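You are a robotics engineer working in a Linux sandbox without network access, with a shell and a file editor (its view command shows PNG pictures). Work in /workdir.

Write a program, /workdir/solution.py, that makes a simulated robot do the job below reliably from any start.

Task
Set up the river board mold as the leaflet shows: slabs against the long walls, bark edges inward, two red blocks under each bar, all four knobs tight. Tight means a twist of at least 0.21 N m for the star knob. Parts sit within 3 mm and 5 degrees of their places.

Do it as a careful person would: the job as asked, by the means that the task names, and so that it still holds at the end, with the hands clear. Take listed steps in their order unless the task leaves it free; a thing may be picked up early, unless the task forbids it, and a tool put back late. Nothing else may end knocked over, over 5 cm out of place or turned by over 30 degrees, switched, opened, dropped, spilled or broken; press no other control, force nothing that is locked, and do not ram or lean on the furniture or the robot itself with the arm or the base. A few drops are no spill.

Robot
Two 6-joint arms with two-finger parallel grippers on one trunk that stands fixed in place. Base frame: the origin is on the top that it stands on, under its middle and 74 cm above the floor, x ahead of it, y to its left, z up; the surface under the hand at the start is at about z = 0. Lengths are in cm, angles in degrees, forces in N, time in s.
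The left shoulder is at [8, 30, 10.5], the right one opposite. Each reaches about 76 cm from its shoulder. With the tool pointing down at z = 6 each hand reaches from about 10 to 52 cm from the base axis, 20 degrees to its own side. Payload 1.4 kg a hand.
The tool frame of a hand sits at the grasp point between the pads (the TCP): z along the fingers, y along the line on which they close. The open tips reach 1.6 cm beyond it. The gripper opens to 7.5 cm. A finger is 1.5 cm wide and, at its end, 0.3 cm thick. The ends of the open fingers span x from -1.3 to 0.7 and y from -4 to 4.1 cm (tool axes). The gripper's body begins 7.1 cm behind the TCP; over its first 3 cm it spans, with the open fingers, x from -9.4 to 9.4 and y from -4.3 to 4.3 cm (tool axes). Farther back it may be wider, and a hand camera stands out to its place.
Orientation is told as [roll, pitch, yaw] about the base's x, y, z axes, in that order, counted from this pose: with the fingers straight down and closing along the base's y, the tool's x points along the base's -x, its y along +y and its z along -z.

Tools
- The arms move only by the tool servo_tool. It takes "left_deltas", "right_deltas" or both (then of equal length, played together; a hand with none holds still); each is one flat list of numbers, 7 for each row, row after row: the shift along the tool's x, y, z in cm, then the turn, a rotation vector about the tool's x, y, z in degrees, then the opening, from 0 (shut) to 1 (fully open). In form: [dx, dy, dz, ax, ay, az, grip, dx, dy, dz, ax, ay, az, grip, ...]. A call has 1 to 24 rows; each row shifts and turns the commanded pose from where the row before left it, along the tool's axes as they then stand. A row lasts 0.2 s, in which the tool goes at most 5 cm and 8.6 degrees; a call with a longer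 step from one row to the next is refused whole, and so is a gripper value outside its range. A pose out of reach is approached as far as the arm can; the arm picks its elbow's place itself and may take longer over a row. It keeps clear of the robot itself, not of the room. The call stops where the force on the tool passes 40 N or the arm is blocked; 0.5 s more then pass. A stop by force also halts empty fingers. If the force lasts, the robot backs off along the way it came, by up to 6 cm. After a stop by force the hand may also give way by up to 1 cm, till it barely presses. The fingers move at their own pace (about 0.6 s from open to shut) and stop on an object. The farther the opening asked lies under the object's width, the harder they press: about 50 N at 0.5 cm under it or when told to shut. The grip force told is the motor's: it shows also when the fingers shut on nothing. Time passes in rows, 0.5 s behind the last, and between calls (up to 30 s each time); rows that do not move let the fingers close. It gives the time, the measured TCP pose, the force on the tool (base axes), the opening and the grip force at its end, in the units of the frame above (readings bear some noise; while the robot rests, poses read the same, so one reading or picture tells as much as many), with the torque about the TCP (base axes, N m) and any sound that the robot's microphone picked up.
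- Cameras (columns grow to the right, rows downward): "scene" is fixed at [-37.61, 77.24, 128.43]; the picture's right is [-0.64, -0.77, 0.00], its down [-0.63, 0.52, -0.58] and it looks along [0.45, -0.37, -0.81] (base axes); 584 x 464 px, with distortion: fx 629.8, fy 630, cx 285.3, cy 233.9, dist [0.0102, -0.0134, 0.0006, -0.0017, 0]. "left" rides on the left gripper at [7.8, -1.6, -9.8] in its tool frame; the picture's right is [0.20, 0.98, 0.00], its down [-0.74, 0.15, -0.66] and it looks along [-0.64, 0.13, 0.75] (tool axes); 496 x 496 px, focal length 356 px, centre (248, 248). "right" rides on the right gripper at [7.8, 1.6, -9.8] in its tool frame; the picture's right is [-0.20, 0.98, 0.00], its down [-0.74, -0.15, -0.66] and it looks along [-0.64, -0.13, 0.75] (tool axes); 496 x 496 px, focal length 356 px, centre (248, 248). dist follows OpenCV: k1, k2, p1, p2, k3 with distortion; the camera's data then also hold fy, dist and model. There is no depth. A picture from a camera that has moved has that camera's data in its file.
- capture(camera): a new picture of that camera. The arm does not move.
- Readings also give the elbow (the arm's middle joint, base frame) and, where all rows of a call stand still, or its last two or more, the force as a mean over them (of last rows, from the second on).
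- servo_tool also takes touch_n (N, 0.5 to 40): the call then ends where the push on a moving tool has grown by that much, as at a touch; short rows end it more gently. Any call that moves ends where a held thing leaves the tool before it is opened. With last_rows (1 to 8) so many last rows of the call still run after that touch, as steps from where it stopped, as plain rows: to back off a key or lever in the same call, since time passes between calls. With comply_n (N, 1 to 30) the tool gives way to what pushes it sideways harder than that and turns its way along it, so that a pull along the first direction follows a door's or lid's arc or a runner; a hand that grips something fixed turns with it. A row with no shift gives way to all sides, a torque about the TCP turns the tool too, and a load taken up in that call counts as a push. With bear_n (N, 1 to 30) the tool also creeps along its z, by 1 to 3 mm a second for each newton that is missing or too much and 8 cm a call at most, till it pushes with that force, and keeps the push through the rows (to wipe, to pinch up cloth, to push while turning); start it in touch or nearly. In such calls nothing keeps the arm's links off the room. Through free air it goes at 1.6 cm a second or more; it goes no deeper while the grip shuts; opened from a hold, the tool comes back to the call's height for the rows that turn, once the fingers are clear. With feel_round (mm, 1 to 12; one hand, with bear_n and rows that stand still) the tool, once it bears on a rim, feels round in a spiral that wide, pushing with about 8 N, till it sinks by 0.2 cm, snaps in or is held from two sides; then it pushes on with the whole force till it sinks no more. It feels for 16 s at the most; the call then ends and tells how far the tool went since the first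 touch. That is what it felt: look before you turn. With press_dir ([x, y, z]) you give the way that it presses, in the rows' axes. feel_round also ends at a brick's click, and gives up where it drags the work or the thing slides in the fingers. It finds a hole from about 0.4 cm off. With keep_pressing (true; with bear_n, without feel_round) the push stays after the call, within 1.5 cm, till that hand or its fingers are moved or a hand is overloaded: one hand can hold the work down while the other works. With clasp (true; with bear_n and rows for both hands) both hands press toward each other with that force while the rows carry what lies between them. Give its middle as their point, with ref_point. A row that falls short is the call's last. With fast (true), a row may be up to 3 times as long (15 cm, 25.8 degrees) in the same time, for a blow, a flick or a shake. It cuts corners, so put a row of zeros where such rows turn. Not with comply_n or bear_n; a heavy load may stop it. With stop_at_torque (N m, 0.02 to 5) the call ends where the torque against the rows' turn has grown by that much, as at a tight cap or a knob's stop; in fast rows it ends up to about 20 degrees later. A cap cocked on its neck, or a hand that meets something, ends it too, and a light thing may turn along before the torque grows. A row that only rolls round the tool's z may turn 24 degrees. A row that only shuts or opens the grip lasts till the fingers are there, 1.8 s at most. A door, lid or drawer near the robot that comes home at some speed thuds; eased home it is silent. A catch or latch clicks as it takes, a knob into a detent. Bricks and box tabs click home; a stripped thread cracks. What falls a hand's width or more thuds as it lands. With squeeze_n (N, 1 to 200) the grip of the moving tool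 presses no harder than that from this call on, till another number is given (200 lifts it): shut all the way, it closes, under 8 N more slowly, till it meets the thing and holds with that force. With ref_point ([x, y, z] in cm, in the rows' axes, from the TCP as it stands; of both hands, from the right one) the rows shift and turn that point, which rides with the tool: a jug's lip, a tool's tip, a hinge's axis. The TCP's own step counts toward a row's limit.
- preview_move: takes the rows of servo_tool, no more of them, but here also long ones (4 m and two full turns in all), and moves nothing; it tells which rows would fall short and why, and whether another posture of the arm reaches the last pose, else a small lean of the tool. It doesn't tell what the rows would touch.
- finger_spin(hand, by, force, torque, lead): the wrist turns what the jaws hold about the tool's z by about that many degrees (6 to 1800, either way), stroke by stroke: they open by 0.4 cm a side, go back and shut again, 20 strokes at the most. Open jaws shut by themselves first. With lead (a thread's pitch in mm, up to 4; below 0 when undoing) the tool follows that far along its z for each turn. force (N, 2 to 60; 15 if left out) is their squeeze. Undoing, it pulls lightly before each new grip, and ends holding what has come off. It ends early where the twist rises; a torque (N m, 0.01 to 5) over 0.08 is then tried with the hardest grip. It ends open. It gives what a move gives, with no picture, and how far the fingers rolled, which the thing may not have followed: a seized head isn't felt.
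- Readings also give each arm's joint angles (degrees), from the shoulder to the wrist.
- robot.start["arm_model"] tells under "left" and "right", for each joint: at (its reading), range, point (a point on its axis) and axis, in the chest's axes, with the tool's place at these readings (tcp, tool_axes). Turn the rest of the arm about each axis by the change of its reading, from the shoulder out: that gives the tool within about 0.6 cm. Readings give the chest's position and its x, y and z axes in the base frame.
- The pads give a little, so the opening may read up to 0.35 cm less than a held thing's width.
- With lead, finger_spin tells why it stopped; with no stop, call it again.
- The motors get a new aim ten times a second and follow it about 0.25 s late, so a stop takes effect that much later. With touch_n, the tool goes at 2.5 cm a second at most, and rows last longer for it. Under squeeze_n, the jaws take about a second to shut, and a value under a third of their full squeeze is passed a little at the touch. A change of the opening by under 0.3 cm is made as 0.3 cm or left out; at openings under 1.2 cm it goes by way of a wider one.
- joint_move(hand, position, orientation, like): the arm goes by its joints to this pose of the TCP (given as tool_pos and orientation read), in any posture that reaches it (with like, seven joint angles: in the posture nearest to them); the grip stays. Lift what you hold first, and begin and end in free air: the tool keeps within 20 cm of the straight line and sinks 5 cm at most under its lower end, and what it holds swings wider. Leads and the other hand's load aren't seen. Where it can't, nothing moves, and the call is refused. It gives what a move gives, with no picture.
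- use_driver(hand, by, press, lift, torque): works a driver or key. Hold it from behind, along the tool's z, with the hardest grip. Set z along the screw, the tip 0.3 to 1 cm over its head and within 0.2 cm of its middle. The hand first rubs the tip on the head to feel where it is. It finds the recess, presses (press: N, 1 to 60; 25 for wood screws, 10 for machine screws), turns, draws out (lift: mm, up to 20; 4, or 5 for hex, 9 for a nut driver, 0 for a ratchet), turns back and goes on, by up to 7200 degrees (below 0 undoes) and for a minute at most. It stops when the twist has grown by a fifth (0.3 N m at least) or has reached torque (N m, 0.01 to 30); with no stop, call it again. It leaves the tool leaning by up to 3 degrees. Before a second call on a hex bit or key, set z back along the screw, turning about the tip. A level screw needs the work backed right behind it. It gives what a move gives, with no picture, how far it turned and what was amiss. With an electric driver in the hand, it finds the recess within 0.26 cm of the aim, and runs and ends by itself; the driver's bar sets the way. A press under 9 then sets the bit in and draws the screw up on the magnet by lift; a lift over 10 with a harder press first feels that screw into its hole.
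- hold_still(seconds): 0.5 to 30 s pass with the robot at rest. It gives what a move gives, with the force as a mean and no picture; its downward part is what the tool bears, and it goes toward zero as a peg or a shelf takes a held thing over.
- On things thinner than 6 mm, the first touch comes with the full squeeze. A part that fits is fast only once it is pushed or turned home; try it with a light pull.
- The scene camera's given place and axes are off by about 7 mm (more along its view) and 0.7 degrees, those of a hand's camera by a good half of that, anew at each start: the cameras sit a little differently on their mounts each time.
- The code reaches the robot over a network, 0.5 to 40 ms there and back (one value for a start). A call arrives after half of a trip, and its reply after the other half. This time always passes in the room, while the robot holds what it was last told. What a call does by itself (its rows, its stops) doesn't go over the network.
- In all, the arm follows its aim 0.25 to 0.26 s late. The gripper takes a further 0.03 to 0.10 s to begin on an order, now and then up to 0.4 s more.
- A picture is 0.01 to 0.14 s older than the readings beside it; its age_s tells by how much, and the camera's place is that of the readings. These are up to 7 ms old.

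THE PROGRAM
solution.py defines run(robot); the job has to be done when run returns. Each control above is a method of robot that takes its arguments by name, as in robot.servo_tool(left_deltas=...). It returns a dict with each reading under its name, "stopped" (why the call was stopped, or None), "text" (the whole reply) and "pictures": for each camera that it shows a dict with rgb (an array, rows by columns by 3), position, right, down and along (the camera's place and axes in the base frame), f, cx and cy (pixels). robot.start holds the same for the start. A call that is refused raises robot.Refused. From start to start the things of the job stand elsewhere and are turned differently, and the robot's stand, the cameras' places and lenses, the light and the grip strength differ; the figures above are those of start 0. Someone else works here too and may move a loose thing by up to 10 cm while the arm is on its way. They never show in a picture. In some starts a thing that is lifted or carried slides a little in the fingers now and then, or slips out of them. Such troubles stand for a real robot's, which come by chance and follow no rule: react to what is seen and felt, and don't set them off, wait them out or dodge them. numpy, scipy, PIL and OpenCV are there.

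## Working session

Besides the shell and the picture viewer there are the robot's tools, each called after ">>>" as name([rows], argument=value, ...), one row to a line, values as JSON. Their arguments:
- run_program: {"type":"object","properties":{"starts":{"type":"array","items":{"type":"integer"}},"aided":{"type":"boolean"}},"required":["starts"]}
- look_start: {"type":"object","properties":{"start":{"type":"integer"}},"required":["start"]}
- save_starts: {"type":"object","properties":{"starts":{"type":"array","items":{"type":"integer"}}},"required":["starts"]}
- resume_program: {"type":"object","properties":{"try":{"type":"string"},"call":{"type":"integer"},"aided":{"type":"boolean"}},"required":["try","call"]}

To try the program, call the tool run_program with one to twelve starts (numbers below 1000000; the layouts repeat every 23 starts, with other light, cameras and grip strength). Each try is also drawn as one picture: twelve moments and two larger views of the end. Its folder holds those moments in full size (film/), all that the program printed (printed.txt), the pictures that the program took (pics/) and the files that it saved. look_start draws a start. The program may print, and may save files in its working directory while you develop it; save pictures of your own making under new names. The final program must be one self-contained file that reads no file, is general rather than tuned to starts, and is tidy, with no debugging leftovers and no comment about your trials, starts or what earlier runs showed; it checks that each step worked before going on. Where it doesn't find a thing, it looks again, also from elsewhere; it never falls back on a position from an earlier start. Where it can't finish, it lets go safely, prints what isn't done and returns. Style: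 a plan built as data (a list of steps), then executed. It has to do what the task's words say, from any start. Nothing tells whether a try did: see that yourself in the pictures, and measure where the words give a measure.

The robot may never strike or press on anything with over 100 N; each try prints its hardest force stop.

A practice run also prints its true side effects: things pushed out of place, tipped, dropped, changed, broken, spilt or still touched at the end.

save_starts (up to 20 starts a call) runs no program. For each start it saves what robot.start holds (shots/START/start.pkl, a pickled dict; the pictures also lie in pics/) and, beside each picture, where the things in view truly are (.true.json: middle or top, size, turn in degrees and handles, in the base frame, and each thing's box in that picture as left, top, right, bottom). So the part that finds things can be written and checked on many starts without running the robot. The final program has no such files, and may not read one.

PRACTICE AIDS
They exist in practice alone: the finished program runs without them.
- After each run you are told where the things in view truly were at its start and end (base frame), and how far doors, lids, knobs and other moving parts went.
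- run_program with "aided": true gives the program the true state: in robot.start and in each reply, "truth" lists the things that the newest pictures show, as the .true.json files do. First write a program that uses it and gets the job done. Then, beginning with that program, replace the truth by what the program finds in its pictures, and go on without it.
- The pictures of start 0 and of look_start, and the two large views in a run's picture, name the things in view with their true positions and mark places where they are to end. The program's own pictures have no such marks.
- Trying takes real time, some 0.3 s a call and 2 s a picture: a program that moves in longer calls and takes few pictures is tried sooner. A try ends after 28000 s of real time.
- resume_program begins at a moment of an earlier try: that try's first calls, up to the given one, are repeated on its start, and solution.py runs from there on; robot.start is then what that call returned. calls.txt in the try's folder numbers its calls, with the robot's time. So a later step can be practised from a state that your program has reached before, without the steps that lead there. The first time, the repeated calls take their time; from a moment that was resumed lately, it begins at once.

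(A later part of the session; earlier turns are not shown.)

```bash
cd /workdir && cat src/p1*.py src/p2*.py src/p3*.py
```

```text
"""Sets up the river board mold: long walls, end walls, slabs, blocks, bars and knobs.

Lengths are in cm, angles in radians unless a name says otherwise, poses are 4 x 4 matrices.
"""
import functools
import itertools
from collections import namedtuple

import cv2
import numpy as np
from scipy.spatial.transform import Rotation

rad = np.radians


# ---------------------------------------------------------------- poses

def turn(vector):
    """The rotation matrix of a rotation vector."""
    return cv2.Rodrigues(np.asarray(vector, float))[0]


def turn_vector(matrix):
    return Rotation.from_matrix(matrix).as_rotvec()


def pose(x=0.0, y=0.0, z=0.0, roll=0.0, pitch=0.0, yaw=0.0):
    cr, sr, cp, sp, cy, sy = np.cos(roll), np.sin(roll), np.cos(pitch), np.sin(pitch), np.cos(yaw), np.sin(yaw)
    return np.array([[cy * cp, cy * sp * sr - sy * cr, cy * sp * cr + sy * sr, x],
                     [sy * cp, sy * sp * sr + cy * cr, sy * sp * cr - cy * sr, y],
                     [-sp, cp * sr, cp * cr, z],
                     [0, 0, 0, 1.0]])


def numbers(T):
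    """The arguments of pose() that give T."""
    return np.array([*T[:3, 3], np.arctan2(T[2, 1], T[2, 2]), -np.arcsin(np.clip(T[2, 0], -1, 1)), heading(T)])


def heading(T):
    return np.arctan2(T[1, 0], T[0, 0])


def frame(matrix, origin):
    T = np.eye(4)
    T[:3, :3], T[:3, 3] = matrix, origin
    return T


def inverse(T):
    return frame(T[:3, :3].T, -T[:3, :3].T @ T[:3, 3])


def carry(T, points):
    return np.asarray(points) @ T[:3, :3].T + T[:3, 3]


def raised(T, height):
    return pose(z=height) @ T


def hinge(point, axis, angle):
    matrix = turn(axis * angle)
    return frame(matrix, point - matrix @ point)


def blend(A, B, share):
    matrix = A[:3, :3] @ turn(share * turn_vector(A[:3, :3].T @ B[:3, :3]))
    return frame(matrix, A[:3, 3] + share * (B[:3, 3] - A[:3, 3]))


def apart(A, B):
    """The distance and the angle between two poses."""
    return np.linalg.norm(A[:3, 3] - B[:3, 3]), np.linalg.norm(turn_vector(A[:3, :3].T @ B[:3, :3]))


def wrap(angle, period=2 * np.pi):
    return (angle + period / 2) % period - period / 2


def cross(a, b):
    return a[..., [1, 2, 0]] * b[..., [2, 0, 1]] - a[..., [2, 0, 1]] * b[..., [1, 2, 0]]


DOWN = np.diag([-1.0, 1.0, -1.0, 1.0])


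class Chain:
    """The kinematics of one arm, from the robot's own model."""

    JOINTS = [0, 1, 3, 4, 5, 6]

    def __init__(self, start, hand):
        model, chest = start["arm_model"][hand], np.array(start["chest position"])
        self.home = rad(np.array(model["at"])[self.JOINTS])
        self.limits = rad(np.array(model["range"])[self.JOINTS])
        self.points = np.array(model["point"])[self.JOINTS] + chest
        axes = np.array(model["axis"])[self.JOINTS]
        self.axes = axes / np.linalg.norm(axes, axis=1, keepdims=True)
        self.tool = frame(Rotation.from_matrix(np.array(model["tool_axes"]).T).as_matrix(), model["tcp"] + chest)
        self.foot = self.points[0, :2]

    def forward(self, q):
        """The tool's pose, and a point and the axis of each joint."""
        T, points, axes = np.eye(4), np.empty((6, 3)), np.empty((6, 3))
        for i in range(6):
            points[i], axes[i] = carry(T, self.points[i]), T[:3, :3] @ self.axes[i]
            T = T @ hinge(self.points[i], self.axes[i], q[i] - self.home[i])
        return T @ self.tool, points, axes

    def bearing(self, point):
        return np.arctan2(point[1] - self.foot[1], point[0] - self.foot[0])

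    def solve(self, T, near=None):
        """The joint angles for a tool pose, and the room that they leave (below 0: out of reach)."""
        bearing = self.bearing(T[:2, 3])
        spin = wrap(heading(T @ DOWN) - bearing)
        q = np.r_[bearing * self.axes[0, 2], self.home[1:5], spin * self.axes[5, 2]] if near is None else near.copy()
        for _ in range(25):
            now, points, axes = self.forward(q)
            miss = np.r_[T[:3, 3] - now[:3, 3], 20 * cv2.Rodrigues(T[:3, :3] @ now[:3, :3].T)[0].ravel()]
            if np.linalg.norm(miss) < 0.005:
                q[5] = wrap(q[5])
                return q, np.minimum(q - self.limits[:, 0], self.limits[:, 1] - q).min()
            J = np.hstack([cross(axes, now[:3, 3] - points), 20 * axes]).T
            step = np.linalg.solve(J.T @ J + 0.3 * np.eye(6), J.T @ miss)
            q += step * min(1, 0.5 / np.abs(step).max())
        return q, -1.0


# ---------------------------------------------------------------- the kit

PLATE_TOP, SLAB_TOP, WALL_TOP, SHOULDER, BAR_TOP, STUD_TOP = 2.2, 4.0, 5.2, 5.75, 6.2, 7.6
STUD_X, STUD_Y = 6.0, 7.0
WALL_FACE = 5.7
SLOT_X = 11.5
SLAB_BACK = 2.1
BLOCK_Y = 3.9

Prism = namedtuple("Prism", "outline bottom top")


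def shares(count):
    """The middles of about that many equal pieces of the unit interval."""
    count = max(1, round(count))
    return (np.arange(count) + 0.5) / count


def box(length, width):
    return np.array([[-1, -1], [1, -1], [1, 1], [-1, 1]]) * [length / 2, width / 2]


def ring(radius, x=0.0, y=0.0, count=20):
    angles = np.arange(count) * 2 * np.pi / count
    return np.c_[x + radius * np.cos(angles), y + radius * np.sin(angles)]


class Shape:
    """Upright prisms with holes in the first one's top, and points along their edges."""

    def __init__(self, prisms, holes=(), period=np.pi):
        self.prisms, self.period = prisms, period
        self.outline, self.height = prisms[0].outline, prisms[0].top
        self.low, self.high = self.outline.min(axis=0), self.outline.max(axis=0)
        self.round = period < np.pi
        self.blocks = np.array([[[*p.outline.min(axis=0), p.bottom], [*p.outline.max(axis=0), p.top]] for p in prisms])
        rows = []
        for index, prism in enumerate(prisms):
            rows += self._rim(prism.outline, prism.top, index, False)
            rows += self._rim(prism.outline, prism.bottom, index, True)
            rows += self._corners(prism, index)
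        for hole in holes:
            rows += self._rim(hole[::-1], self.height, 0, False)
        self.points, self.tangents, self.fronts, self.backs, self.owner = map(np.array, zip(*rows))

    @staticmethod
    def _sides(outline):
        sides = np.roll(outline, -1, axis=0) - outline
        lengths = np.linalg.norm(sides, axis=1)
        along = np.c_[sides / lengths[:, None], np.zeros(len(sides))]
        return sides, lengths, along, np.c_[along[:, 1], -along[:, 0], along[:, 2]]

    def _rim(self, outline, z, index, lower):
        """An edge point shows when its front normal faces the camera and its back normal does not."""
        rows = []
        for start, side, length, along, normal in zip(outline, *self._sides(outline)):
            for share in shares(length / 0.45):
                rows.append(([*(start + share * side), z], along, normal if lower else [0, 0, 1], [0, 0, -1], index))
        return rows

    def _corners(self, prism, index):
        _, _, along, normals = self._sides(prism.outline)
        heights = prism.bottom + shares((prism.top - prism.bottom) / 0.4) * (prism.top - prism.bottom)
        return [([*corner, z], [0, 0, 1], normals[a], normals[b], index)
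                for i, corner in enumerate(prism.outline) if cross(along[i - 1], along[i])[2] > 0
                for a, b in ((i - 1, i), (i, i - 1)) for z in heights]


def wall_outline():
    notch = [(-12.17, -1.3), (-12.17, -0.6), (-10.83, -0.6), (-10.83, -1.3)]
    return np.array([(-13.5, -1.3), *notch, *[(-x, y) for x, y in notch[::-1]], (13.5, -1.3), (13.5, 1.3), (-13.5, 1.3)])


def slab_outline(*waves):
    """The sawn edge lies on y = SLAB_BACK, the bark edge on the side of -y."""
    xs = np.linspace(-10.7, 10.7, 45)
    widths = 3.72 + sum(size * np.sin(rate * xs + phase) for size, rate, phase in waves)
    return np.r_[np.c_[xs, SLAB_BACK - widths], [[10.7, SLAB_BACK], [-10.7, SLAB_BACK]]]


def star_outline():
    angles = np.arange(36) * np.pi / 18
    radii = 1.54 + 0.14 * np.cos(6 * angles) + 0.025 * np.cos(12 * angles)
    return np.c_[radii * np.cos(angles), radii * np.sin(angles)]


SHAPES = {
    "base": Shape([Prism(box(30, 20), 0, PLATE_TOP)]
                  + [Prism(ring(0.4, x, y, 12), PLATE_TOP, STUD_TOP - 0.08)
                     for x in (-STUD_X, STUD_X) for y in (-STUD_Y, STUD_Y)]),
    "long wall": Shape([Prism(wall_outline(), 0, 3.0)], [ring(0.48, x, 0, 14) for x in (-STUD_X, STUD_X)], 2 * np.pi),
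    "end wall": Shape([Prism(box(12.6, 1.2), 0, 3.0)]),
    "walnut slab": Shape([Prism(slab_outline((0.38, 0.48, -2.78), (0.15, 1.17, -2.38)), 0, 1.8)], period=2 * np.pi),
    "maple slab": Shape([Prism(slab_outline((0.41, 0.45, -0.27), (0.15, 1.17, 2.66)), 0, 1.8)], period=2 * np.pi),
    "block": Shape([Prism(ring(1.2, count=28), 0, 1.2)], period=0),
    "bar": Shape([Prism(box(17, 2.2), 0, 1.0)], [ring(0.48, x, 0, 14) for x in (-STUD_Y, STUD_Y)]),
    "knob": Shape([Prism(star_outline(), 0.65, 1.9)], [ring(0.41, count=12)], np.pi / 3),
}

# How a part is held: its width there, the fingertips' height over its bottom, and the point between them.
# Its ledges are the heights over its seat at which it may catch: on a stud's tip or shoulder, or on the walls.
Handling = namedtuple("Handling", "width tip middle ledges")
HANDLING = {
    "long wall": Handling(2.6, 0.8, (0, 0), (STUD_TOP - PLATE_TOP, SHOULDER - PLATE_TOP)),
    "end wall": Handling(1.2, 0.8, (0, 0), (WALL_TOP - PLATE_TOP,)),
    "walnut slab": Handling(3.33, 0.4, (1.3, 0.43), (WALL_TOP - PLATE_TOP,)),
    "maple slab": Handling(3.67, 0.4, (0.35, 0.27), (WALL_TOP - PLATE_TOP,)),
    "block": Handling(2.4, 0.3, (0, 0), (0.0,)),
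    "bar": Handling(2.2, 0.27, (0, 0), (STUD_TOP - WALL_TOP, SHOULDER - WALL_TOP)),
    "knob": Handling(3.0, 0.5, (0, 0), (STUD_TOP - BAR_TOP,)),
}

# Cross sections of a finger in the tool frame: z, back x, front x, and inner and outer y beyond the opening.
FINGER = np.array([[1.55, -0.6, 0.6, 0.0, 0.25], [-1.3, -2.9, 0.8, 0.0, 0.65],
                   [-4.3, -6.2, 1.1, 0.1, 1.7], [-6.5, -9.4, 1.2, 0.2, 2.3]])
FINGER_TIP = FINGER[0, 0]
FULLY_OPEN = 7.5

# The outlines that the open left fingers show to their camera, in the tool frame. The right hand mirrors them.
FINGER_OUTLINES = ([(0.95, -5.49, -4.43), (0.5, -4.56, -1.28), (0.5, -4.45, -0.93), (0.55, -4.02, 1.38),
                    (0.55, -3.95, 1.56), (0.55, -3.72, 1.48), (-0.44, -3.72, 1.55), (-0.82, -3.71, 1.25),
                    (-4.05, -3.90, -2.0)],
                   [(1.18, 5.36, -5.27), (1.1, 5.07, -4.2), (0.98, 4.2, -1.75), (0.95, 4.11, -1.33),
                    (0.66, 3.98, 1.27), (0.66, 3.86, 1.44), (0.6, 3.67, 1.4), (-0.64, 3.8, 1.6),
                    (-2.09, 3.82, 0.02), (-5.24, 4.1, -3.26)])


class FingerShape:
    """The points of the finger outlines, in the form that a Shape gives them."""

    def __init__(self, hand):
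        lines = [carry(DOWN, line) * [1, 1 if hand == "left" else -1, 1] for line in FINGER_OUTLINES]
        rows = [(a + share * (b - a), (b - a) / np.linalg.norm(b - a)) for line in lines
                for a, b in zip(line, line[1:]) for share in shares(np.linalg.norm(b - a) / 0.25)]
        self.points, self.tangents = map(np.array, zip(*rows))
        self.fronts, self.backs = np.tile([[0, 0, 1.0]], (len(rows), 1)), np.tile([[0, 0, -1.0]], (len(rows), 1))
        self.owner = np.zeros(len(rows))


def gripper_hulls(opening):
    """The corners of the convex pieces of the fingers and of their rail, in the tool frame."""
    hulls = [np.array(list(itertools.product((-9.4, 1.2), (-5.0, 5.0), (-9.0, -6.9))))]
    for side in (-1, 1):
        rings = [[(x, side * (opening / 2 + y), z) for x in (back, front) for y in (inner, outer)]
                 for z, back, front, inner, outer in FINGER]
        hulls += [np.array(a + b) for a, b in zip(rings, rings[1:])]
    return hulls


@functools.lru_cache(maxsize=64)
def gripper_balls(hand, opening):
    """Balls that cover the fingers, their rail, the camera and the wrist: middles in the tool frame, and radii."""
    balls = [(x, y, -7.6, 0.9) for x in np.linspace(-8.8, 0.6, 8) for y in np.linspace(-4.5, 4.5, 7)]
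    balls += [(-4.4, 0, z, 3.6) for z in (-11, -14, -17)]
    balls += [(x, -1.6 if hand == "left" else 1.6, z, radius) for x, z, radius in ((8.3, -10.3, 2.3), (4.5, -11.5, 1.6))]
    for z in np.linspace(FINGER_TIP, FINGER[-1, 0], 12):
        back, front, inner, outer = (np.interp(-z, -FINGER[:, 0], column) for column in FINGER.T[1:])
        balls += [(x, side * (opening / 2 + y), z, 0) for x in np.linspace(back, front, int((front - back) / 0.8) + 2)
                  for y in (inner, outer) for side in (-1, 1)]
    return np.array(balls)[:, :3], np.array(balls)[:, 3]


# ---------------------------------------------------------------- pictures and the estimate of the world

class Reading:
    """What the motors of one arm tell."""

    def __init__(self, reply, hand, chain):
        self.hand = hand
        self.tool = pose(*reply[hand + "_tool_pos"], *rad(reply[hand + "_orientation"])) @ DOWN
        self.q = rad(np.array(reply[hand + "_joint angles"])[Chain.JOINTS])
        self.opening = reply[hand + "_grip_width"]
        self.squeeze = reply[hand + "_grasp_force"]
        self.force = np.array(reply[hand + "_ft_force"])
        _, self.points, self.axes = chain.forward(self.q)


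def colour_masks(rgb):
    """Where a picture has the colour of the table and of each kind of part. The fingers serve as a grey card."""
    logs = np.log(cv2.GaussianBlur(rgb.astype(np.float32), (0, 0), 0.9) + 4)
    tints = logs - logs[..., 1:2]
    red, _, blue = np.moveaxis(tints - np.median(tints[400:460, 20:-20], axis=(0, 1)), 2, 0)
    table = (blue - red > 0.25) & (blue - red < 1.0) & (blue > 0.1) & (blue < 0.5)
    light = np.exp(logs[..., 1] - np.median(logs[table, 1] if table.sum() > 3000 else logs[..., 1]))
    grey = ~table & (np.abs(red) < 0.2) & (np.abs(blue) < 0.25)
    dark = ~table & (light < 0.85) & (np.abs(red) < 0.3) & (np.abs(blue) < 0.35)
    wood = (red > 0.02) & (red < 0.55) & (blue > -0.65) & (red - blue > 0.2)
    masks = {"table": table, "base": grey & (light > 0.7), "long wall": grey & (light > 1.0),
             "bar": grey & (light > 0.7), "end wall": (blue < -0.7) & (red < 0.5),
             "walnut slab": wood & (light < 1.15) | dark, "maple slab": wood & (light > 0.95),
             "block": (red > 0.45) & (blue > -0.55), "knob": dark & grey, "white": grey & (light > 1.2)}
    return {name: mask.astype(np.uint8) for name, mask in masks.items()}


class View:
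    """One picture of a hand's camera, with the reading of its arm."""

    def __init__(self, picture, reading):
        self.reading, self.rgb = reading, picture["rgb"]
        self.f, self.centre = picture["f"], np.array([picture["cx"], picture["cy"]]) - 0.5
        axes = np.array([picture["right"], picture["down"], picture["along"]]).T
        self.told = frame(Rotation.from_matrix(axes).as_matrix(), picture["position"])
        self.tone = cv2.GaussianBlur(np.sqrt(self.rgb.astype(np.float32) + 10), (0, 0), 0.6)
        self.clear = np.ones(self.rgb.shape[:2], np.uint8)
        self.colours = colour_masks(self.rgb)

    def project(self, camera, points):
        local = carry(inverse(camera), points)
        return local[..., :2] / np.maximum(local[..., 2:], 0.5) * self.f + self.centre

    def paint(self, image, camera, points, value):
        pixels = np.clip(self.project(camera, points), -3000, 3000)
        cv2.fillConvexPoly(image, cv2.convexHull(np.round(pixels).astype(np.int32)), value)

    def sample(self, image, pixels, outside=0):
        pixels = pixels.astype(np.float32)
        return cv2.remap(image, pixels[..., 0], pixels[..., 1], cv2.INTER_LINEAR, borderValue=outside)

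    def edges(self, sight, reach):
        """Along each point's normal, the strength and the exact offset of the picture's edges, pixel by pixel."""
        offsets = np.arange(-reach - 2, reach + 3)
        line = sight.pixels[:, None] + sight.normals[:, None] * offsets[None, :, None]
        beside = sight.normals[:, None, ::-1] * [-1, 1]
        tone = sum(self.sample(self.tone, line + k * beside) for k in (-1.2, 0, 1.2)) / 3
        slope = np.linalg.norm(tone[:, 2:] - tone[:, :-2], axis=2)
        before, here, after = slope[:, :-2], slope[:, 1:-1], slope[:, 2:]
        peak = (here >= before) & (here > after) & (self.sample(self.clear, line[:, 2:-2]) > 0)
        hollow = sight.outer[:, None] * self.sample(self.colours["table"], line[:, 2:-2] + 3 * sight.normals[:, None])
        shift = 0.5 * (before - after) / np.minimum(before - 2 * here + after, -1e-6)
        return peak * (1 - 0.8 * hollow) * here ** 2 / (here ** 2 + 0.55 ** 2), offsets[2:-2] + np.clip(shift, -0.5, 0.5)


class Part:
    """A thing of the kit. Its pose counts from its parent: None (the table), the base, or a hand's name."""

    def __init__(self, kind, shape, slot, parent=None):
        self.kind, self.shape, self.slot, self.parent = kind, shape, slot, parent
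        self.known, self.seat = False, None


# Edge points in a picture. The normals of outer ones point into a loose part, where the table cannot show.
Sight = namedtuple("Sight", "pixels normals outer jacobian")

# Spreads of an arm's errors: joint offsets, give under gravity, the foot's mount and the camera's mount.
ARM_SPREAD = np.r_[rad([0.7, 1.0, 1.2, 2.0, 2.0, 5.0]), rad([1.0, 1.0, 1.5]),
                   [0.5, 0.5, 0.3], rad([1.0, 1.0]), [0.3] * 3, rad([0.35] * 3)]
GLANCE_SPREAD = np.r_[[0.13] * 3, rad([0.35] * 3)]


class World:
    """A Kalman filter over the errors of the arms and cameras and the poses of all parts."""

    def __init__(self, kinds):
        spreads = []

        def slot(spread):
            spreads.extend(spread)
            return np.arange(len(spreads) - len(spread), len(spreads))

        self.slots = {"left": slot(ARM_SPREAD), "right": slot(ARM_SPREAD)}
        self.glance = slot(GLANCE_SPREAD)
        self.parts = [Part(kind, SHAPES[kind], slot(np.zeros(6))) for kind in kinds]
        self.base = self.parts[0]
        self.x, self.P = np.zeros(len(spreads)), np.diag(np.square(spreads))
        self.random = np.random.default_rng(1)

    def reset(self, slot, values, spread):
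        self.x[slot] = values
        self.P[slot, :] = self.P[:, slot] = 0
        self.loosen(slot, spread)

    def loosen(self, slot, spread):
        self.P[slot, slot] += np.square(spread)

    def put(self, part, parent, T, spread):
        part.parent, part.known = parent, True
        self.reset(part.slot, numbers(T), spread)

    def arm_error(self, hand, points, axes, x):
        """The motion that takes the tool from where it is read to where it is."""
        values = x[self.slots[hand]]
        angles = values[:6].copy()
        angles[1:4] += values[6:9] * cross(axes[1:4], points[5] - points[1:4])[:, 2] / 30
        T = pose(*(points[0] + values[9:12]), *values[12:14]) @ pose(*-points[0])
        for point, axis, angle in zip(points, axes, angles):
            T = T @ hinge(point, axis, angle)
        return T

    def tool(self, reading, x=None):
        x = self.x if x is None else x
        return self.arm_error(reading.hand, reading.points, reading.axes, x) @ reading.tool @ pose(*x[self.glance])

    def camera(self, view, x=None):
        x = self.x if x is None else x
        mount = inverse(view.reading.tool) @ view.told @ pose(*x[self.slots[view.reading.hand][-6:]])
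        return self.tool(view.reading, x) @ mount

    def place(self, part, reading=None, x=None):
        """The pose of a part in the base frame; a held part needs the reading of its arm."""
        x = self.x if x is None else x
        T = pose(*x[part.slot])
        if isinstance(part.parent, str):
            return self.tool(reading, x) @ DOWN @ T
        return T if part.parent is None else self.place(part.parent, None, x) @ T

    def in_view(self, view):
        owners = (None, view.reading.hand, self.base if self.base.known else None)
        return [part for part in self.parts if part.known and part.parent in owners]

    def open(self, view):
        """Begins the work on a picture: each has a small error of its own, and the gripper hides some of it."""
        self.reset(self.glance, 0, GLANCE_SPREAD)
        view.clear[:] = 1
        camera = inverse(self.tool(view.reading)) @ self.camera(view)
        for hull in gripper_hulls(view.reading.opening):
            view.paint(view.clear, camera, hull, 0)
        view.clear = cv2.erode(view.clear, np.ones((9, 9), np.uint8), borderValue=0)

    def twists(self, function, slot):
        """How a pose moves with each number of the state: velocity of the origin, then of the turn."""
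        back, G = inverse(function(self.x)), np.zeros((6, len(self.x)))
        for i in slot:
            x = self.x.copy()
            x[i] += 1e-5
            D = (function(x) @ back - np.eye(4)) * 1e5
            G[:, i] = *D[:3, 3], D[2, 1], D[0, 2], D[1, 0]
        return G

    def hidden(self, view, eye, points, part, owner):
        """Which of a part's points lie behind another prism."""
        hidden = np.zeros(len(points), bool)
        for other in self.in_view(view):
            T = inverse(self.place(other, view.reading))
            start = carry(T, points)
            ray = carry(T, eye) - start + 1e-9
            for index, (low, high) in enumerate(other.shape.blocks):
                a, b = (low + 0.04 - start) / ray, (high - 0.04 - start) / ray
                enter, leave = np.minimum(a, b).max(axis=1), np.maximum(a, b).min(axis=1)
                hidden |= (enter < leave) & (leave > 0.01) & (enter < 1) & ((other is not part) | (owner != index))
        return hidden

    def sight(self, view, parts):
        """The edge points that should show, and how each moves along its normal with the state."""
        camera = self.camera(view)
        eye = camera[:3, 3]
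        own = np.r_[self.slots[view.reading.hand], self.glance]
        camera_twists = self.twists(lambda x: self.camera(view, x), own)
        found = []
        for part in parts:
            shape, T = part.shape, self.place(part, view.reading)
            rays = carry(inverse(T), eye) - shape.points
            rays /= np.linalg.norm(rays, axis=1, keepdims=True)
            margin = np.where(shape.backs[:, 2] < 0, 0.06, 0)
            show = (np.sum(rays * shape.fronts, axis=1) > margin) & (np.sum(rays * shape.backs, axis=1) < 0)
            points = carry(T, shape.points)
            show &= carry(inverse(camera), points)[:, 2] > 3
            show &= view.sample(view.clear, view.project(camera, points)[None])[0] > 0
            show[show] = ~self.hidden(view, eye, points[show], part, shape.owner[show])
            points = points[show]
            local, pixels = carry(inverse(camera), points), view.project(camera, points)
            along = view.project(camera, points + 0.01 * shape.tangents[show] @ T[:3, :3].T) - pixels
            normals = along[:, ::-1] * [1, -1] / (np.linalg.norm(along, axis=1, keepdims=True) + 1e-12)
            slope = np.c_[normals, -np.sum(normals * local[:, :2], axis=1) / local[:, 2]] * view.f / local[:, 2:]
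            slope = slope @ camera[:3, :3].T
            moved = np.r_[part.slot, own if isinstance(part.parent, str) else self.base.slot]
            twists = self.twists(lambda x: self.place(part, view.reading, x), moved) - camera_twists
            outer = (part.parent is None) & (shape.tangents[show, 2] == 0) & (shape.owner[show] == 0)
            found.append((pixels, normals, outer, np.c_[slope, cross(points, slope)] @ twists))
        return Sight(*map(np.concatenate, zip(*found)))

    def search(self, view, sight, root):
        """The change of the state, in units of its spread, that lays most edge points on edges of the picture."""
        J = sight.jacobian @ root
        values, modes = np.linalg.eigh(J.T @ J / len(J))
        keep = max(1, np.sum(values > 0.1))
        modes, typical = modes[:, ::-1][:, :keep], np.sqrt(values[::-1][:keep])
        moves = J @ modes
        reach = int(np.clip(3 * np.linalg.norm(moves, axis=1).max(), 6, 70))
        strength, _ = view.edges(sight, reach)
        leverage = np.linalg.norm(moves / typical, axis=1) ** 1.5
        some = np.searchsorted(np.cumsum(leverage), (np.arange(200) + 0.5) / 200 * leverage.sum())
        moves, strength, rows = moves[some], strength[some].astype(np.float32), np.arange(len(some))
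        guesses, scale = np.zeros((1, keep)), 1.1
        for blur in [b for b in (14, 10, 7, 5, 3.5, 2.5, 1.8, 1.3, 1.0) if b < max(0.6 * typical[0], 1.9)]:
            span = np.arange(-int(3 * blur), int(3 * blur) + 1)
            padded = np.pad(strength, ((0, 0), (span[-1], span[-1])))
            score = np.max([np.exp(-0.5 * (s / blur) ** 2) * padded[:, i:i + strength.shape[1]]
                            for i, s in enumerate(span)], axis=0)
            score[:, [0, -1]] = 0
            for _ in range(2):
                children = np.repeat(guesses, 1800 // len(guesses), axis=0)
                guesses = np.r_[guesses, children + scale * self.random.standard_normal(children.shape)]
                columns = np.clip(np.rint(guesses @ moves.T).astype(int) + reach, 0, 2 * reach)
                merit = score[rows, columns].mean(axis=1) - 0.004 * np.sum(guesses ** 2, axis=1)
                guesses = guesses[np.argsort(-merit)[:60]]
                scale = np.minimum(0.5, 0.5 * blur / typical)
        return modes @ guesses[0]

    def match(self, view, parts, least=0.45, few=14):
        """Fits the parts' edges to the picture and returns the share that agrees (None if too few should show).

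        The state takes the result over only when that share is at least the one asked for.
        """
        before = self.x.copy()
        sight = self.sight(view, parts)
        if len(sight.pixels) < few:
            return None
        values, vectors = np.linalg.eigh(self.P)
        root = vectors[:, values > 1e-11] * np.sqrt(values[values > 1e-11])
        change = self.search(view, sight, root)
        for widths in ((3.0, 2.0, 1.5), (1.5, 1.0, 0.8, 0.8)):
            self.x = before + root @ change
            sight = self.sight(view, parts)
            if len(sight.pixels) < few:
                self.x = before
                return None
            J, start = sight.jacobian @ root, change
            strength, offsets = view.edges(sight, 9)
            rows = np.arange(len(J))
            for width in widths:
                misses = offsets - (J @ (change - start))[:, None]
                weights = strength * np.exp(-0.5 * (misses / width) ** 2)
                best = weights.argmax(axis=1)
                weight = weights[rows, best] / (1.0 + len(J) / 60)
                information = np.eye(len(change)) + J.T @ (J * weight[:, None])
                change = np.linalg.solve(information, J.T @ (weight * (offsets[rows, best] + J @ start)))
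        leverage = np.sum(J @ np.linalg.inv(np.eye(len(change)) + J.T @ J / 60) * J, axis=1) ** 0.75 + 1e-9
        share = np.average(np.max((strength > 0.25) * (np.abs(misses) < 1.3), axis=1), weights=leverage)
        if share < least:
            self.x = before
        else:
            self.x, self.P = before + root @ change, root @ np.linalg.solve(information, root.T)
        return share

    def follow(self, view, parts, spreads, least):
        """Matches parts of which the first may have moved, by the least of these spreads that explains the picture.

        Tells whether they show (None if too little of them should).
        """
        x, P = self.x.copy(), self.P.copy()
        best, shown = (least, x, P), None
        for spread in spreads:
            self.x, self.P = x.copy(), P.copy()
            self.loosen(parts[0].slot, spread)
            share = self.match(view, parts, least)
            print('   follow',parts[0].kind,share and round(share,2),spread[0])  #DEV
            if share is not None:
                if share >= best[0] + 0.07 * bool(shown):
                    best = (share, self.x, self.P)
                shown = best[1] is not x
                if share > 0.88:
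                    break
        _, self.x, self.P = best
        return shown

    def match_fingers(self, view):
        """Finds how the camera sits on its mount from the open fingers in its picture."""
        hand = view.reading.hand
        self.open(view)
        view.clear[:] = 1
        return self.match(view, [Part("fingers", FingerShape(hand), np.arange(0), hand)], least=0.55)

    def propose(self, view, part, T, spread):
        """Puts a part where this picture seems to show it: that place shares the camera's error."""
        G = self.twists(lambda x: self.camera(view, x), np.r_[self.slots[view.reading.hand], self.glance])
        ray, shifts = T[:3, 3] - self.camera(view)[:3, 3], G[:3].T + cross(G[3:].T, T[:3, 3])
        J = np.vstack([(shifts - shifts[:, 2:] * ray / ray[2]).T, 0 * G[3:5], G[5]])
        self.put(part, None, T, spread)
        A = np.eye(len(self.x))
        A[part.slot] += J
        self.P = A @ self.P @ A.T

    def choose(self, view, part, poses, spread, least):
        """Tries a part at each of these poses, and keeps the one that fits the picture best, if any fits."""
        best = before = (least, self.x.copy(), self.P.copy(), part.parent, part.known)
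        for T in poses:
            self.x, self.P = before[1].copy(), before[2].copy()
            self.propose(view, part, T, spread)
            share = self.match(view, [part]) or 0
            if share > best[0]:
                best = (share, self.x, self.P, None, True)
        _, self.x, self.P, part.parent, part.known = best
        return best is not before
```

```bash
cd /workdir && cat src/p4*.py src/p5*.py src/p6*.py
```

```text
# ---------------------------------------------------------------- finding the parts and what else stands about

CELL = 0.35
FLAT = np.r_[0, 0, 0.03, rad(0.1), rad(0.1), 0]


def lying(shift, angle):
    """The spread of the pose of a part that lies flat."""
    return FLAT + [shift, shift, 0, 0, 0, angle]


def stencils(shape, yaw):
    """Weights for the inside of a part's footprint and for a rim round it, in which its ends count more."""
    half = (shape.high - shape.low) / 2
    steps = CELL * np.arange(-int((np.linalg.norm(half) + 2) / CELL), int((np.linalg.norm(half) + 2) / CELL) + 1)
    local = np.abs(np.dstack(np.meshgrid(steps, steps)) @ pose(yaw=yaw)[:2, :2])
    beyond = np.linalg.norm(local, axis=2) - half[1] if shape.round else np.max(local - half, axis=2)
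    margin = min(0.6, 0.1 + 0.2 * half[1])
    core = beyond < -margin
    rim = (beyond > margin) * (beyond < margin + 0.8) * (1 + 3 * (local[..., 0] > half[0]) * (not shape.round))
    return core / core.sum(), rim / rim.sum()


def unexplained(world, view, skip=None):
    """The part of a picture that neither the gripper nor a known part takes up."""
    free, camera = view.clear.copy(), world.camera(view)
    for part in world.in_view(view):
        for prism in part.shape.prisms if part is not skip else ():
            corners = [(*corner, z) for corner in prism.outline for z in (prism.bottom, prism.top)]
            view.paint(free, camera, carry(world.place(part, view.reading), corners), 0)
    return free


def vacant(world, view, part):
    """Whether a picture shows bare table where a part is taken to lie."""
    shape = part.shape
    core = shape.points[(shape.points[:, 2] == shape.height) & (shape.owner == 0)] * [0.7, 0.5, 1]
    pixels = view.project(world.camera(view), carry(world.place(part), core))[None]
    seen = view.sample(view.clear, pixels) > 0
    return seen.mean() > 0.5 and view.sample(view.colours["table"], pixels)[seen].mean() > 0.6


def candidates(world, view, part, centre, radius, least):
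    """Poses on the table near a point at which a part's colour fills its outline and the table shows round it."""
    shape, camera = part.shape, world.camera(view)
    steps = np.arange(-radius - shape.high[0] - 2, radius + shape.high[0] + 2, CELL)
    xs, ys = np.meshgrid(centre[0] + steps, centre[1] + steps)
    top, foot = (view.project(camera, np.dstack([xs, ys, 0 * xs + z])) for z in (shape.height, 0.1))
    seen = view.sample(unexplained(world, view, part), top).astype(np.float32)
    table = np.maximum(*(view.sample(view.colours["table"], pixels) for pixels in (top, foot))).astype(np.float32)
    filled = view.sample(view.colours[part.kind], top) * (1 - table)
    if np.sum(filled * seen) * CELL ** 2 < 0.4 * np.prod(shape.high - shape.low):
        return []
    evidence = seen * (filled - 0.5), seen * (table - 0.5)
    yaws = [0.0] if shape.round else np.linspace(0, np.pi, 45, endpoint=False)
    scores = [sum(cv2.filter2D(image, -1, kernel, borderType=cv2.BORDER_CONSTANT)
                  for image, kernel in zip(evidence, stencils(shape, yaw))) for yaw in yaws]
    best, turned = np.max(scores, axis=0), np.argmax(scores, axis=0)
    best[np.hypot(xs - centre[0], ys - centre[1]) > radius] = 0
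    best = cv2.GaussianBlur(best, (3, 3), 0.5)
    found = []
    while len(found) < 4 and best.max() > least:
        at = np.unravel_index(best.argmax(), best.shape)
        found.append(pose(xs[at], ys[at], yaw=yaws[turned[at]]))
        local = carry(inverse(found[-1]), np.dstack([xs, ys, 0 * xs]))
        best[np.all(np.abs(local[..., :2]) < 2 * shape.high, axis=2)] = 0
    return found


def discover(world, view, part, least, centre=None, radius=38.0):
    """Looks for a part all over a picture, or near a point. Tells whether it was found."""
    centre = world.camera(view)[:2, 3] if centre is None else centre
    turns = {2 * np.pi: (0, np.pi), np.pi / 3: (0, np.pi / 6)}.get(part.shape.period, (0,))
    spread = lying(0.6, rad(10 if part.kind == "knob" else 2.5))
    return any(world.choose(view, part, [T @ pose(yaw=yaw) for yaw in turns], spread, least=0.7)
               for T in candidates(world, view, part, centre, radius, least - 0.25 * (part is world.base)))


class Room:
    """A map of the table: where it is bare, and where things stand that are not of the kit."""

    ORIGIN, SIZE, STEP = np.array([-20.0, -65.0]), (360, 220), 0.5
    LOW, TALL = 2.5, 10.6

    def __init__(self):
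        rows, columns = np.indices(self.SIZE)
        self.grid = self.ORIGIN + self.STEP * np.dstack([columns, rows])
        self.bare, self.covered, self.white, self.seen = np.zeros((4, *self.SIZE))
        self.gaps = {}

    def add(self, world, view):
        camera, free = world.camera(view), unexplained(world, view)
        low, high = (view.project(camera, np.dstack([self.grid, np.full(self.SIZE, z)])) for z in (0.0, self.TALL - 0.4))
        near = np.linalg.norm(self.grid - camera[:2, 3], axis=2) < 1.3 * camera[2, 3]
        table, shown = view.sample(view.colours["table"], low), view.sample(cv2.erode(free, None, iterations=3), low)
        self.bare += near * shown * table
        self.covered += near * shown * (1 - table)
        self.seen += near * view.sample(free, high)
        self.white += near * view.sample(free * view.colours["white"], high)

    def finish(self):
        """Flat things only hide the table. Tall ones, the paint jars and the leaflet, are white at a jar's height."""
        def tidy(mask, width):
            disc = cv2.getStructuringElement(cv2.MORPH_ELLIPSE, (width, width))
            return cv2.morphologyEx(mask.astype(np.uint8), cv2.MORPH_OPEN, disc)

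        low = tidy((self.covered > 0) & (self.bare == 0), 5)
        tall = tidy((self.covered >= self.bare) & (self.white > 0.7 * self.seen), 7) * cv2.dilate(low, None, iterations=9)
        self.gaps = {height: self.STEP * (cv2.distanceTransform(1 - mask, cv2.DIST_L2, 5) - 1)
                     for height, mask in ((self.LOW, low), (self.TALL, tall))}

    def cells(self, points):
        columns, rows = np.rint((points[:, :2] - self.ORIGIN) / self.STEP).astype(int).T
        return np.clip(rows, 0, self.SIZE[0] - 1), np.clip(columns, 0, self.SIZE[1] - 1)


# ---------------------------------------------------------------- moving an arm

ROW_SHIFT, ROW_TURN, ROWS_A_CALL = 3.5, rad(7.5), 24
DITHER = rad([1.0, 1.5, -1.5, 1.9, 1.9, 2.4])
FADING = (1, -0.9, 0.8, -0.7, 0.6, -0.5, 0.4, -0.3, 0.2, -0.1, 0)


class Trouble(Exception):
    """A step did not go as planned."""


class Arm:
    """One arm. Its aim is the commanded pose, in the terms of the readings; all other poses are true ones."""

    def __init__(self, robot, hand, world):
        self.robot, self.hand, self.world = robot, hand, world
        self.chain = Chain(robot.start, hand)
        self.reading = Reading(robot.start, hand, self.chain)
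        self.aim, self.opening, self.held = self.reading.tool, FULLY_OPEN, None

    def tool(self):
        return self.world.tool(self.reading)

    def truly(self, q):
        T, points, axes = self.chain.forward(q)
        return self.world.arm_error(self.hand, points, axes, self.world.x) @ T

    def reckon(self, T):
        """What is read when the tool is at T: the pose, the joint angles and the room that they leave."""
        read, (q, room) = T, self.chain.solve(T)
        for _ in range(2 if room > -0.3 else 0):
            error = self.world.arm_error(self.hand, *self.chain.forward(q)[1:], self.world.x)
            read = inverse(error) @ T @ inverse(pose(*self.world.x[self.world.glance]))
            q, room = self.chain.solve(read, q)
        return read, q, room

    def lifted(self, q, height):
        """A posture with the hand higher: straight up as far as it reaches, then by tipping the whole arm back."""
        T = self.chain.forward(q)[0]
        for share in (1, 0.66, 0.33):
            higher, room = self.chain.solve(raised(T, share * height), q)
            if room > rad(2) and higher[2] > rad(8):
                break
        else:
            higher, share = q, 0
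        return higher - [0, min(0.5, (1 - share) * height / np.linalg.norm(T[:2, 3] - self.chain.foot)), 0, 0, 0, 0]

    def note(self, reply):
        self.reading = Reading(reply, self.hand, self.chain)
        if reply["stopped"]:
            self.aim = self.reading.tool
        return reply["stopped"]

    def play(self, aims, pace=ROW_SHIFT, **options):
        """Leads the aim through these poses, and returns why it was stopped, if it was."""
        poses = [self.aim]
        for aim in aims:
            last = poses[-1]
            distance, angle = apart(last, aim)
            count = int(max(distance / pace, angle / ROW_TURN)) + 1
            poses += [blend(last, aim, (i + 1) / count) for i in range(count)]
        for first in range(0, len(poses) - 1, ROWS_A_CALL):
            chunk, rows = poses[first:first + ROWS_A_CALL + 1], []
            for before, after in zip(chunk, chunk[1:]):
                step = inverse(before) @ after
                rows += [*step[:3, 3], *np.degrees(turn_vector(step[:3, :3])), self.opening / FULLY_OPEN]
            self.aim = chunk[-1]
            stop = self.note(self.robot.servo_tool(**{self.hand + "_deltas": [float(v) for v in rows]}, **options))
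            if stop:
                return stop
        return None

    def joint_path(self, postures):
        """Postures in short steps, from that of the aim through the given ones."""
        path = [self.chain.solve(self.aim, self.reading.q)[0]]
        for q in postures:
            last = path[-1]
            count = int(np.max(np.abs(q - last) / rad([4, 3.5, 4, 6, 6, 6.5]))) + 1
            path += [last + (q - last) * (i + 1) / count for i in range(count)]
        return path

    def go(self, aims, pace=ROW_SHIFT):
        stop = self.play(aims, pace)
        if stop:
            raise Trouble(f"the {self.hand} arm was stopped: {stop}")

    def swing(self, postures):
        self.go([self.chain.forward(q)[0] for q in self.joint_path(postures)[1:]])

    def lift(self, height):
        self.swing([self.lifted(self.joint_path([])[0], height)])

    def glide(self, T, pace=1.5):
        """Takes the tool to a pose along a straight line."""
        self.go([self.reckon(T)[0]], pace)

    def shaken(self, aims, sizes):
        """The aims with a to and fro of all joints laid over them, which frees the joints from their friction."""
        q = self.chain.solve(aims[0], self.reading.q)[0]
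        back = inverse(self.chain.forward(q)[0])
        return [aim @ back @ self.chain.forward(q + size * DITHER)[0] for aim, size in zip(aims, sizes)]

    def settle(self, T, within=0.2, tries=2):
        """Brings the tool to rest at a pose in free air, till the readings agree with it."""
        wanted = self.reckon(T)[0]
        for again in range(tries):
            self.go([wanted] + self.shaken([wanted] * len(FADING), FADING), 1.5)
            distance, angle = apart(wanted, self.reading.tool)
            print('   settle %s %s' % (10*(self.reading.tool-wanted)[:3,3], np.degrees(turn_vector(self.reading.tool[:3,:3]@wanted[:3,:3].T))))  #DEV
            self.aim = blend(self.aim, self.reading.tool, 0.7 if again else 1)
            if distance + 6 * angle < within:
                break

    def grip(self, opening):
        self.opening = opening
        self.go([self.aim])

    def picture(self):
        view = View(self.robot.capture(camera=self.hand)["pictures"][self.hand], self.reading)
        self.world.open(view)
        return view


# ---------------------------------------------------------------- choosing grasps, stopovers and paths

# The robot's own camera pole and the feet of its arms: x, y, radius, height.
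POSTS = ((0, 0, 5.0, 80), (6, 30, 4.8, 13.5), (6, -30, 4.8, 13.5))
PITCHES = rad([0, -12, -22, -30, -36])
HOVER = 0.5

# A way to take a part: the tool's pose in the part's frame before and after the fingers shut, and their opening.
Take = namedtuple("Take", "arm approach grasp opening")


def alike(part, T):
    """The poses that are as good as T, by the part's symmetry."""
    return [T @ pose(yaw=yaw) for yaw in np.arange(0, 2 * np.pi - 0.01, part.shape.period or np.pi / 6)]


def grasps(part, pitch):
    handling = HANDLING[part.kind]
    height = handling.tip + 0.55 * np.cos(pitch) + 0.6 * abs(np.sin(pitch))
    spins = np.arange(0, 2 * np.pi - 0.01, min(np.pi, part.shape.period or np.pi / 6))
    return [pose(*handling.middle, height, 0, pitch, spin) @ DOWN @ pose(z=0.55 - FINGER_TIP) for spin in spins]


def rolled(part, grasp, roll):
    """A grasp tipped about a thin part's length. The part tips with it as the fingers shut."""
    pivot = HANDLING[part.kind].tip + 1.0
    return pose(z=pivot + 1.2 * abs(np.sin(roll)), roll=roll) @ pose(z=-pivot) @ grasp


class Planner:
    """Judges poses and paths against the arms' reach and against all that stands on the table."""

    def __init__(self, world, room, arms):
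        self.world, self.room, self.arms = world, room, arms

    def clearance(self, points, radii=0.0, skip=None):
        """The least gap between these balls and anything but the table and the part to be skipped."""
        z, cells = points[:, 2], self.room.cells(points)
        columns = [(gaps[cells], height) for height, gaps in self.room.gaps.items()]
        columns += [(np.hypot(points[:, 0] - x, points[:, 1] - y) - radius, height) for x, y, radius, height in POSTS]
        gaps = [np.maximum(beside, z - height) for beside, height in columns]
        for part in self.world.parts:
            if part.known and part is not skip and not isinstance(part.parent, str):
                local = carry(inverse(self.world.place(part)), points)
                if np.hypot(local[:, 0], local[:, 1]).min() < part.shape.high[0] + 9:
                    gaps += [np.maximum(low - local, local - high).max(axis=1) for low, high in part.shape.blocks]
        return np.min(np.array(gaps) - radii)

    def hand_clearance(self, arm, T, opening, skip=None):
        points, radii = gripper_balls(arm.hand, round(opening, 1))
        return self.clearance(carry(T, points), radii, skip)

    def ease(self, arm, T, opening, part):
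        """How freely the hand can be at T and lift from there: 2 at best, 0 if it cannot."""
        _, q, room = arm.reckon(T)
        if room < rad(2) or q[2] < rad(10):
            return 0
        gap = min(self.hand_clearance(arm, at, opening, part) for at in (T, arm.truly(arm.lifted(q, 3))))
        spare = arm.chain.limits[5, 1] - abs(q[5])
        return (gap > 0.2) * (min(gap / 1.5, 1) + min(room / rad(7), spare / rad(20), 1))

    def take_ease(self, arm, part, T):
        """The ease of taking a part with the tool at T, and the opening for it."""
        width = HANDLING[part.kind].width
        return max((self.ease(arm, T, opening, part) * worth, opening)
                   for opening, worth in ((min(width + 3.0, FULLY_OPEN), 1.0), (width + 1.6, 0.75)))

    def seat_ease(self, part, grasp, seat):
        """The ease of bringing a part so held down onto its seat, and the best of the like poses there."""
        handling, arm = HANDLING[part.kind], self.arms["left"]
        best = (0, seat)
        for goal in alike(part, seat):
            T = self.world.place(self.world.base) @ goal @ grasp
            if arm.reckon(raised(T, handling.ledges[0] + HOVER + 0.2))[2] > rad(1.5):
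                best = max(best, (self.ease(arm, T, handling.width + 0.6, part), goal), key=lambda option: option[0])
        return best

    def stopovers(self, part):
        """Free places on the table in easy reach of the left arm, the nearest first."""
        now, foot = self.world.place(part), self.arms["left"].chain.foot
        yaws = [0.0] if part.shape.round else heading(now) + np.arange(12) * np.pi / 6
        spots = [pose(*(foot + radius * np.array([np.cos(bearing), np.sin(bearing)])), yaw=yaw)
                 for radius in (25, 29, 33, 37, 41) for bearing in rad(np.arange(-84, 91, 6)) for yaw in yaws]
        spots.sort(key=lambda T: np.dot(apart(T, now), (1, 6)) + 0.6 * abs(np.linalg.norm(T[:2, 3] - foot) - 33))
        points = part.shape.points[part.shape.points[:, 2] == part.shape.height][::2] * [1, 1, 0]
        for T in spots:
            outline = carry(T, points)
            known = self.room.bare[self.room.cells(outline)] > 0
            if known.mean() > 0.8 and self.clearance(outline, skip=part) > (3.0 if part.shape.round else 2.0):
                yield T

    def takes(self, part):
        """The ways to take a part from where it lies, the best first."""
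        now, found = self.world.place(part), []
        for rolls in ([0], rad([-12, 12]), rad([-22, 22])) if part.kind == "end wall" else ([0],):
            for roll, pitch, arm in itertools.product(rolls, PITCHES, self.arms.values()):
                for grasp in grasps(part, pitch):
                    approach = rolled(part, grasp, roll)
                    ease, opening = self.take_ease(arm, part, now @ approach)
                    found += [(ease + 2 * pitch, Take(arm, approach, grasp, opening))] if ease else []
            if found:
                break
        return [take for _, take in sorted(found, key=lambda option: -option[0])]

    def route(self, part, seats):
        """The next carry of a part: a take, and either the number of one of these seats or a stopover on the table."""
        left, takes = self.arms["left"], self.takes(part)
        steepest = np.cos(rad(5 if part.kind == "knob" else 25))
        for take in takes:
            if take.arm is left and -take.grasp[2, 2] > steepest:
                ease, index = max((self.seat_ease(part, take.grasp, seat)[0], i) for i, seat in enumerate(seats))
                if ease:
                    return take, index, None
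        finals = [grasp for grasp in grasps(part, 0) if any(self.seat_ease(part, grasp, seat)[0] for seat in seats)]
        for wanted in (1.6, 0.01) if takes and finals else ():
            for spot in self.stopovers(part):
                if any(self.take_ease(left, part, spot @ grasp)[0] > wanted for grasp in finals):
                    for take, goal in itertools.product(takes[:3], alike(part, spot)):
                        if self.ease(take.arm, goal @ take.grasp, take.opening, part) > wanted:
                            return take, None, goal
        raise Trouble(f"no way to carry the {part.kind} was found")

    def path(self, arm, goal):
        """The postures through which an arm gets to the goal posture with room round its hand and load."""
        points, radii = gripper_balls(arm.hand, round(arm.opening, 1))
        if arm.held:
            load = carry(DOWN @ pose(*self.world.x[arm.held.slot]), arm.held.shape.points[::3])
            points, radii = np.r_[points, load], np.r_[radii, np.zeros(len(load))]
        options, ends = [], (arm.joint_path([])[0], goal)
        heights = [arm.truly(q)[2, 3] for q in ends]
        for level in [h for h in (0, 9, 11, 13, 15.5, 18, 21, 25, 30) if h == 0 or h > min(heights)]:
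            postures = [arm.lifted(q, max(0, level - height)) for q, height in zip(ends, heights)] + [goal]
            clouds = [carry(arm.truly(q), points) for q in arm.joint_path(postures)]
            gaps = np.array([min(self.clearance(cloud, radii), np.min(cloud[:, 2] - radii) - 2.5) for cloud in clouds])
            ramps = [gaps[end] + 0.25 * np.array([np.abs(cloud - clouds[end]).max() for cloud in clouds]) for end in (0, -1)]
            shortfall = np.max(np.minimum(2.2, np.minimum(*ramps)) - gaps)
            if shortfall < 0.3:
                return postures
            options.append((shortfall, postures))
        return min(options, key=lambda option: option[0])[1]
```

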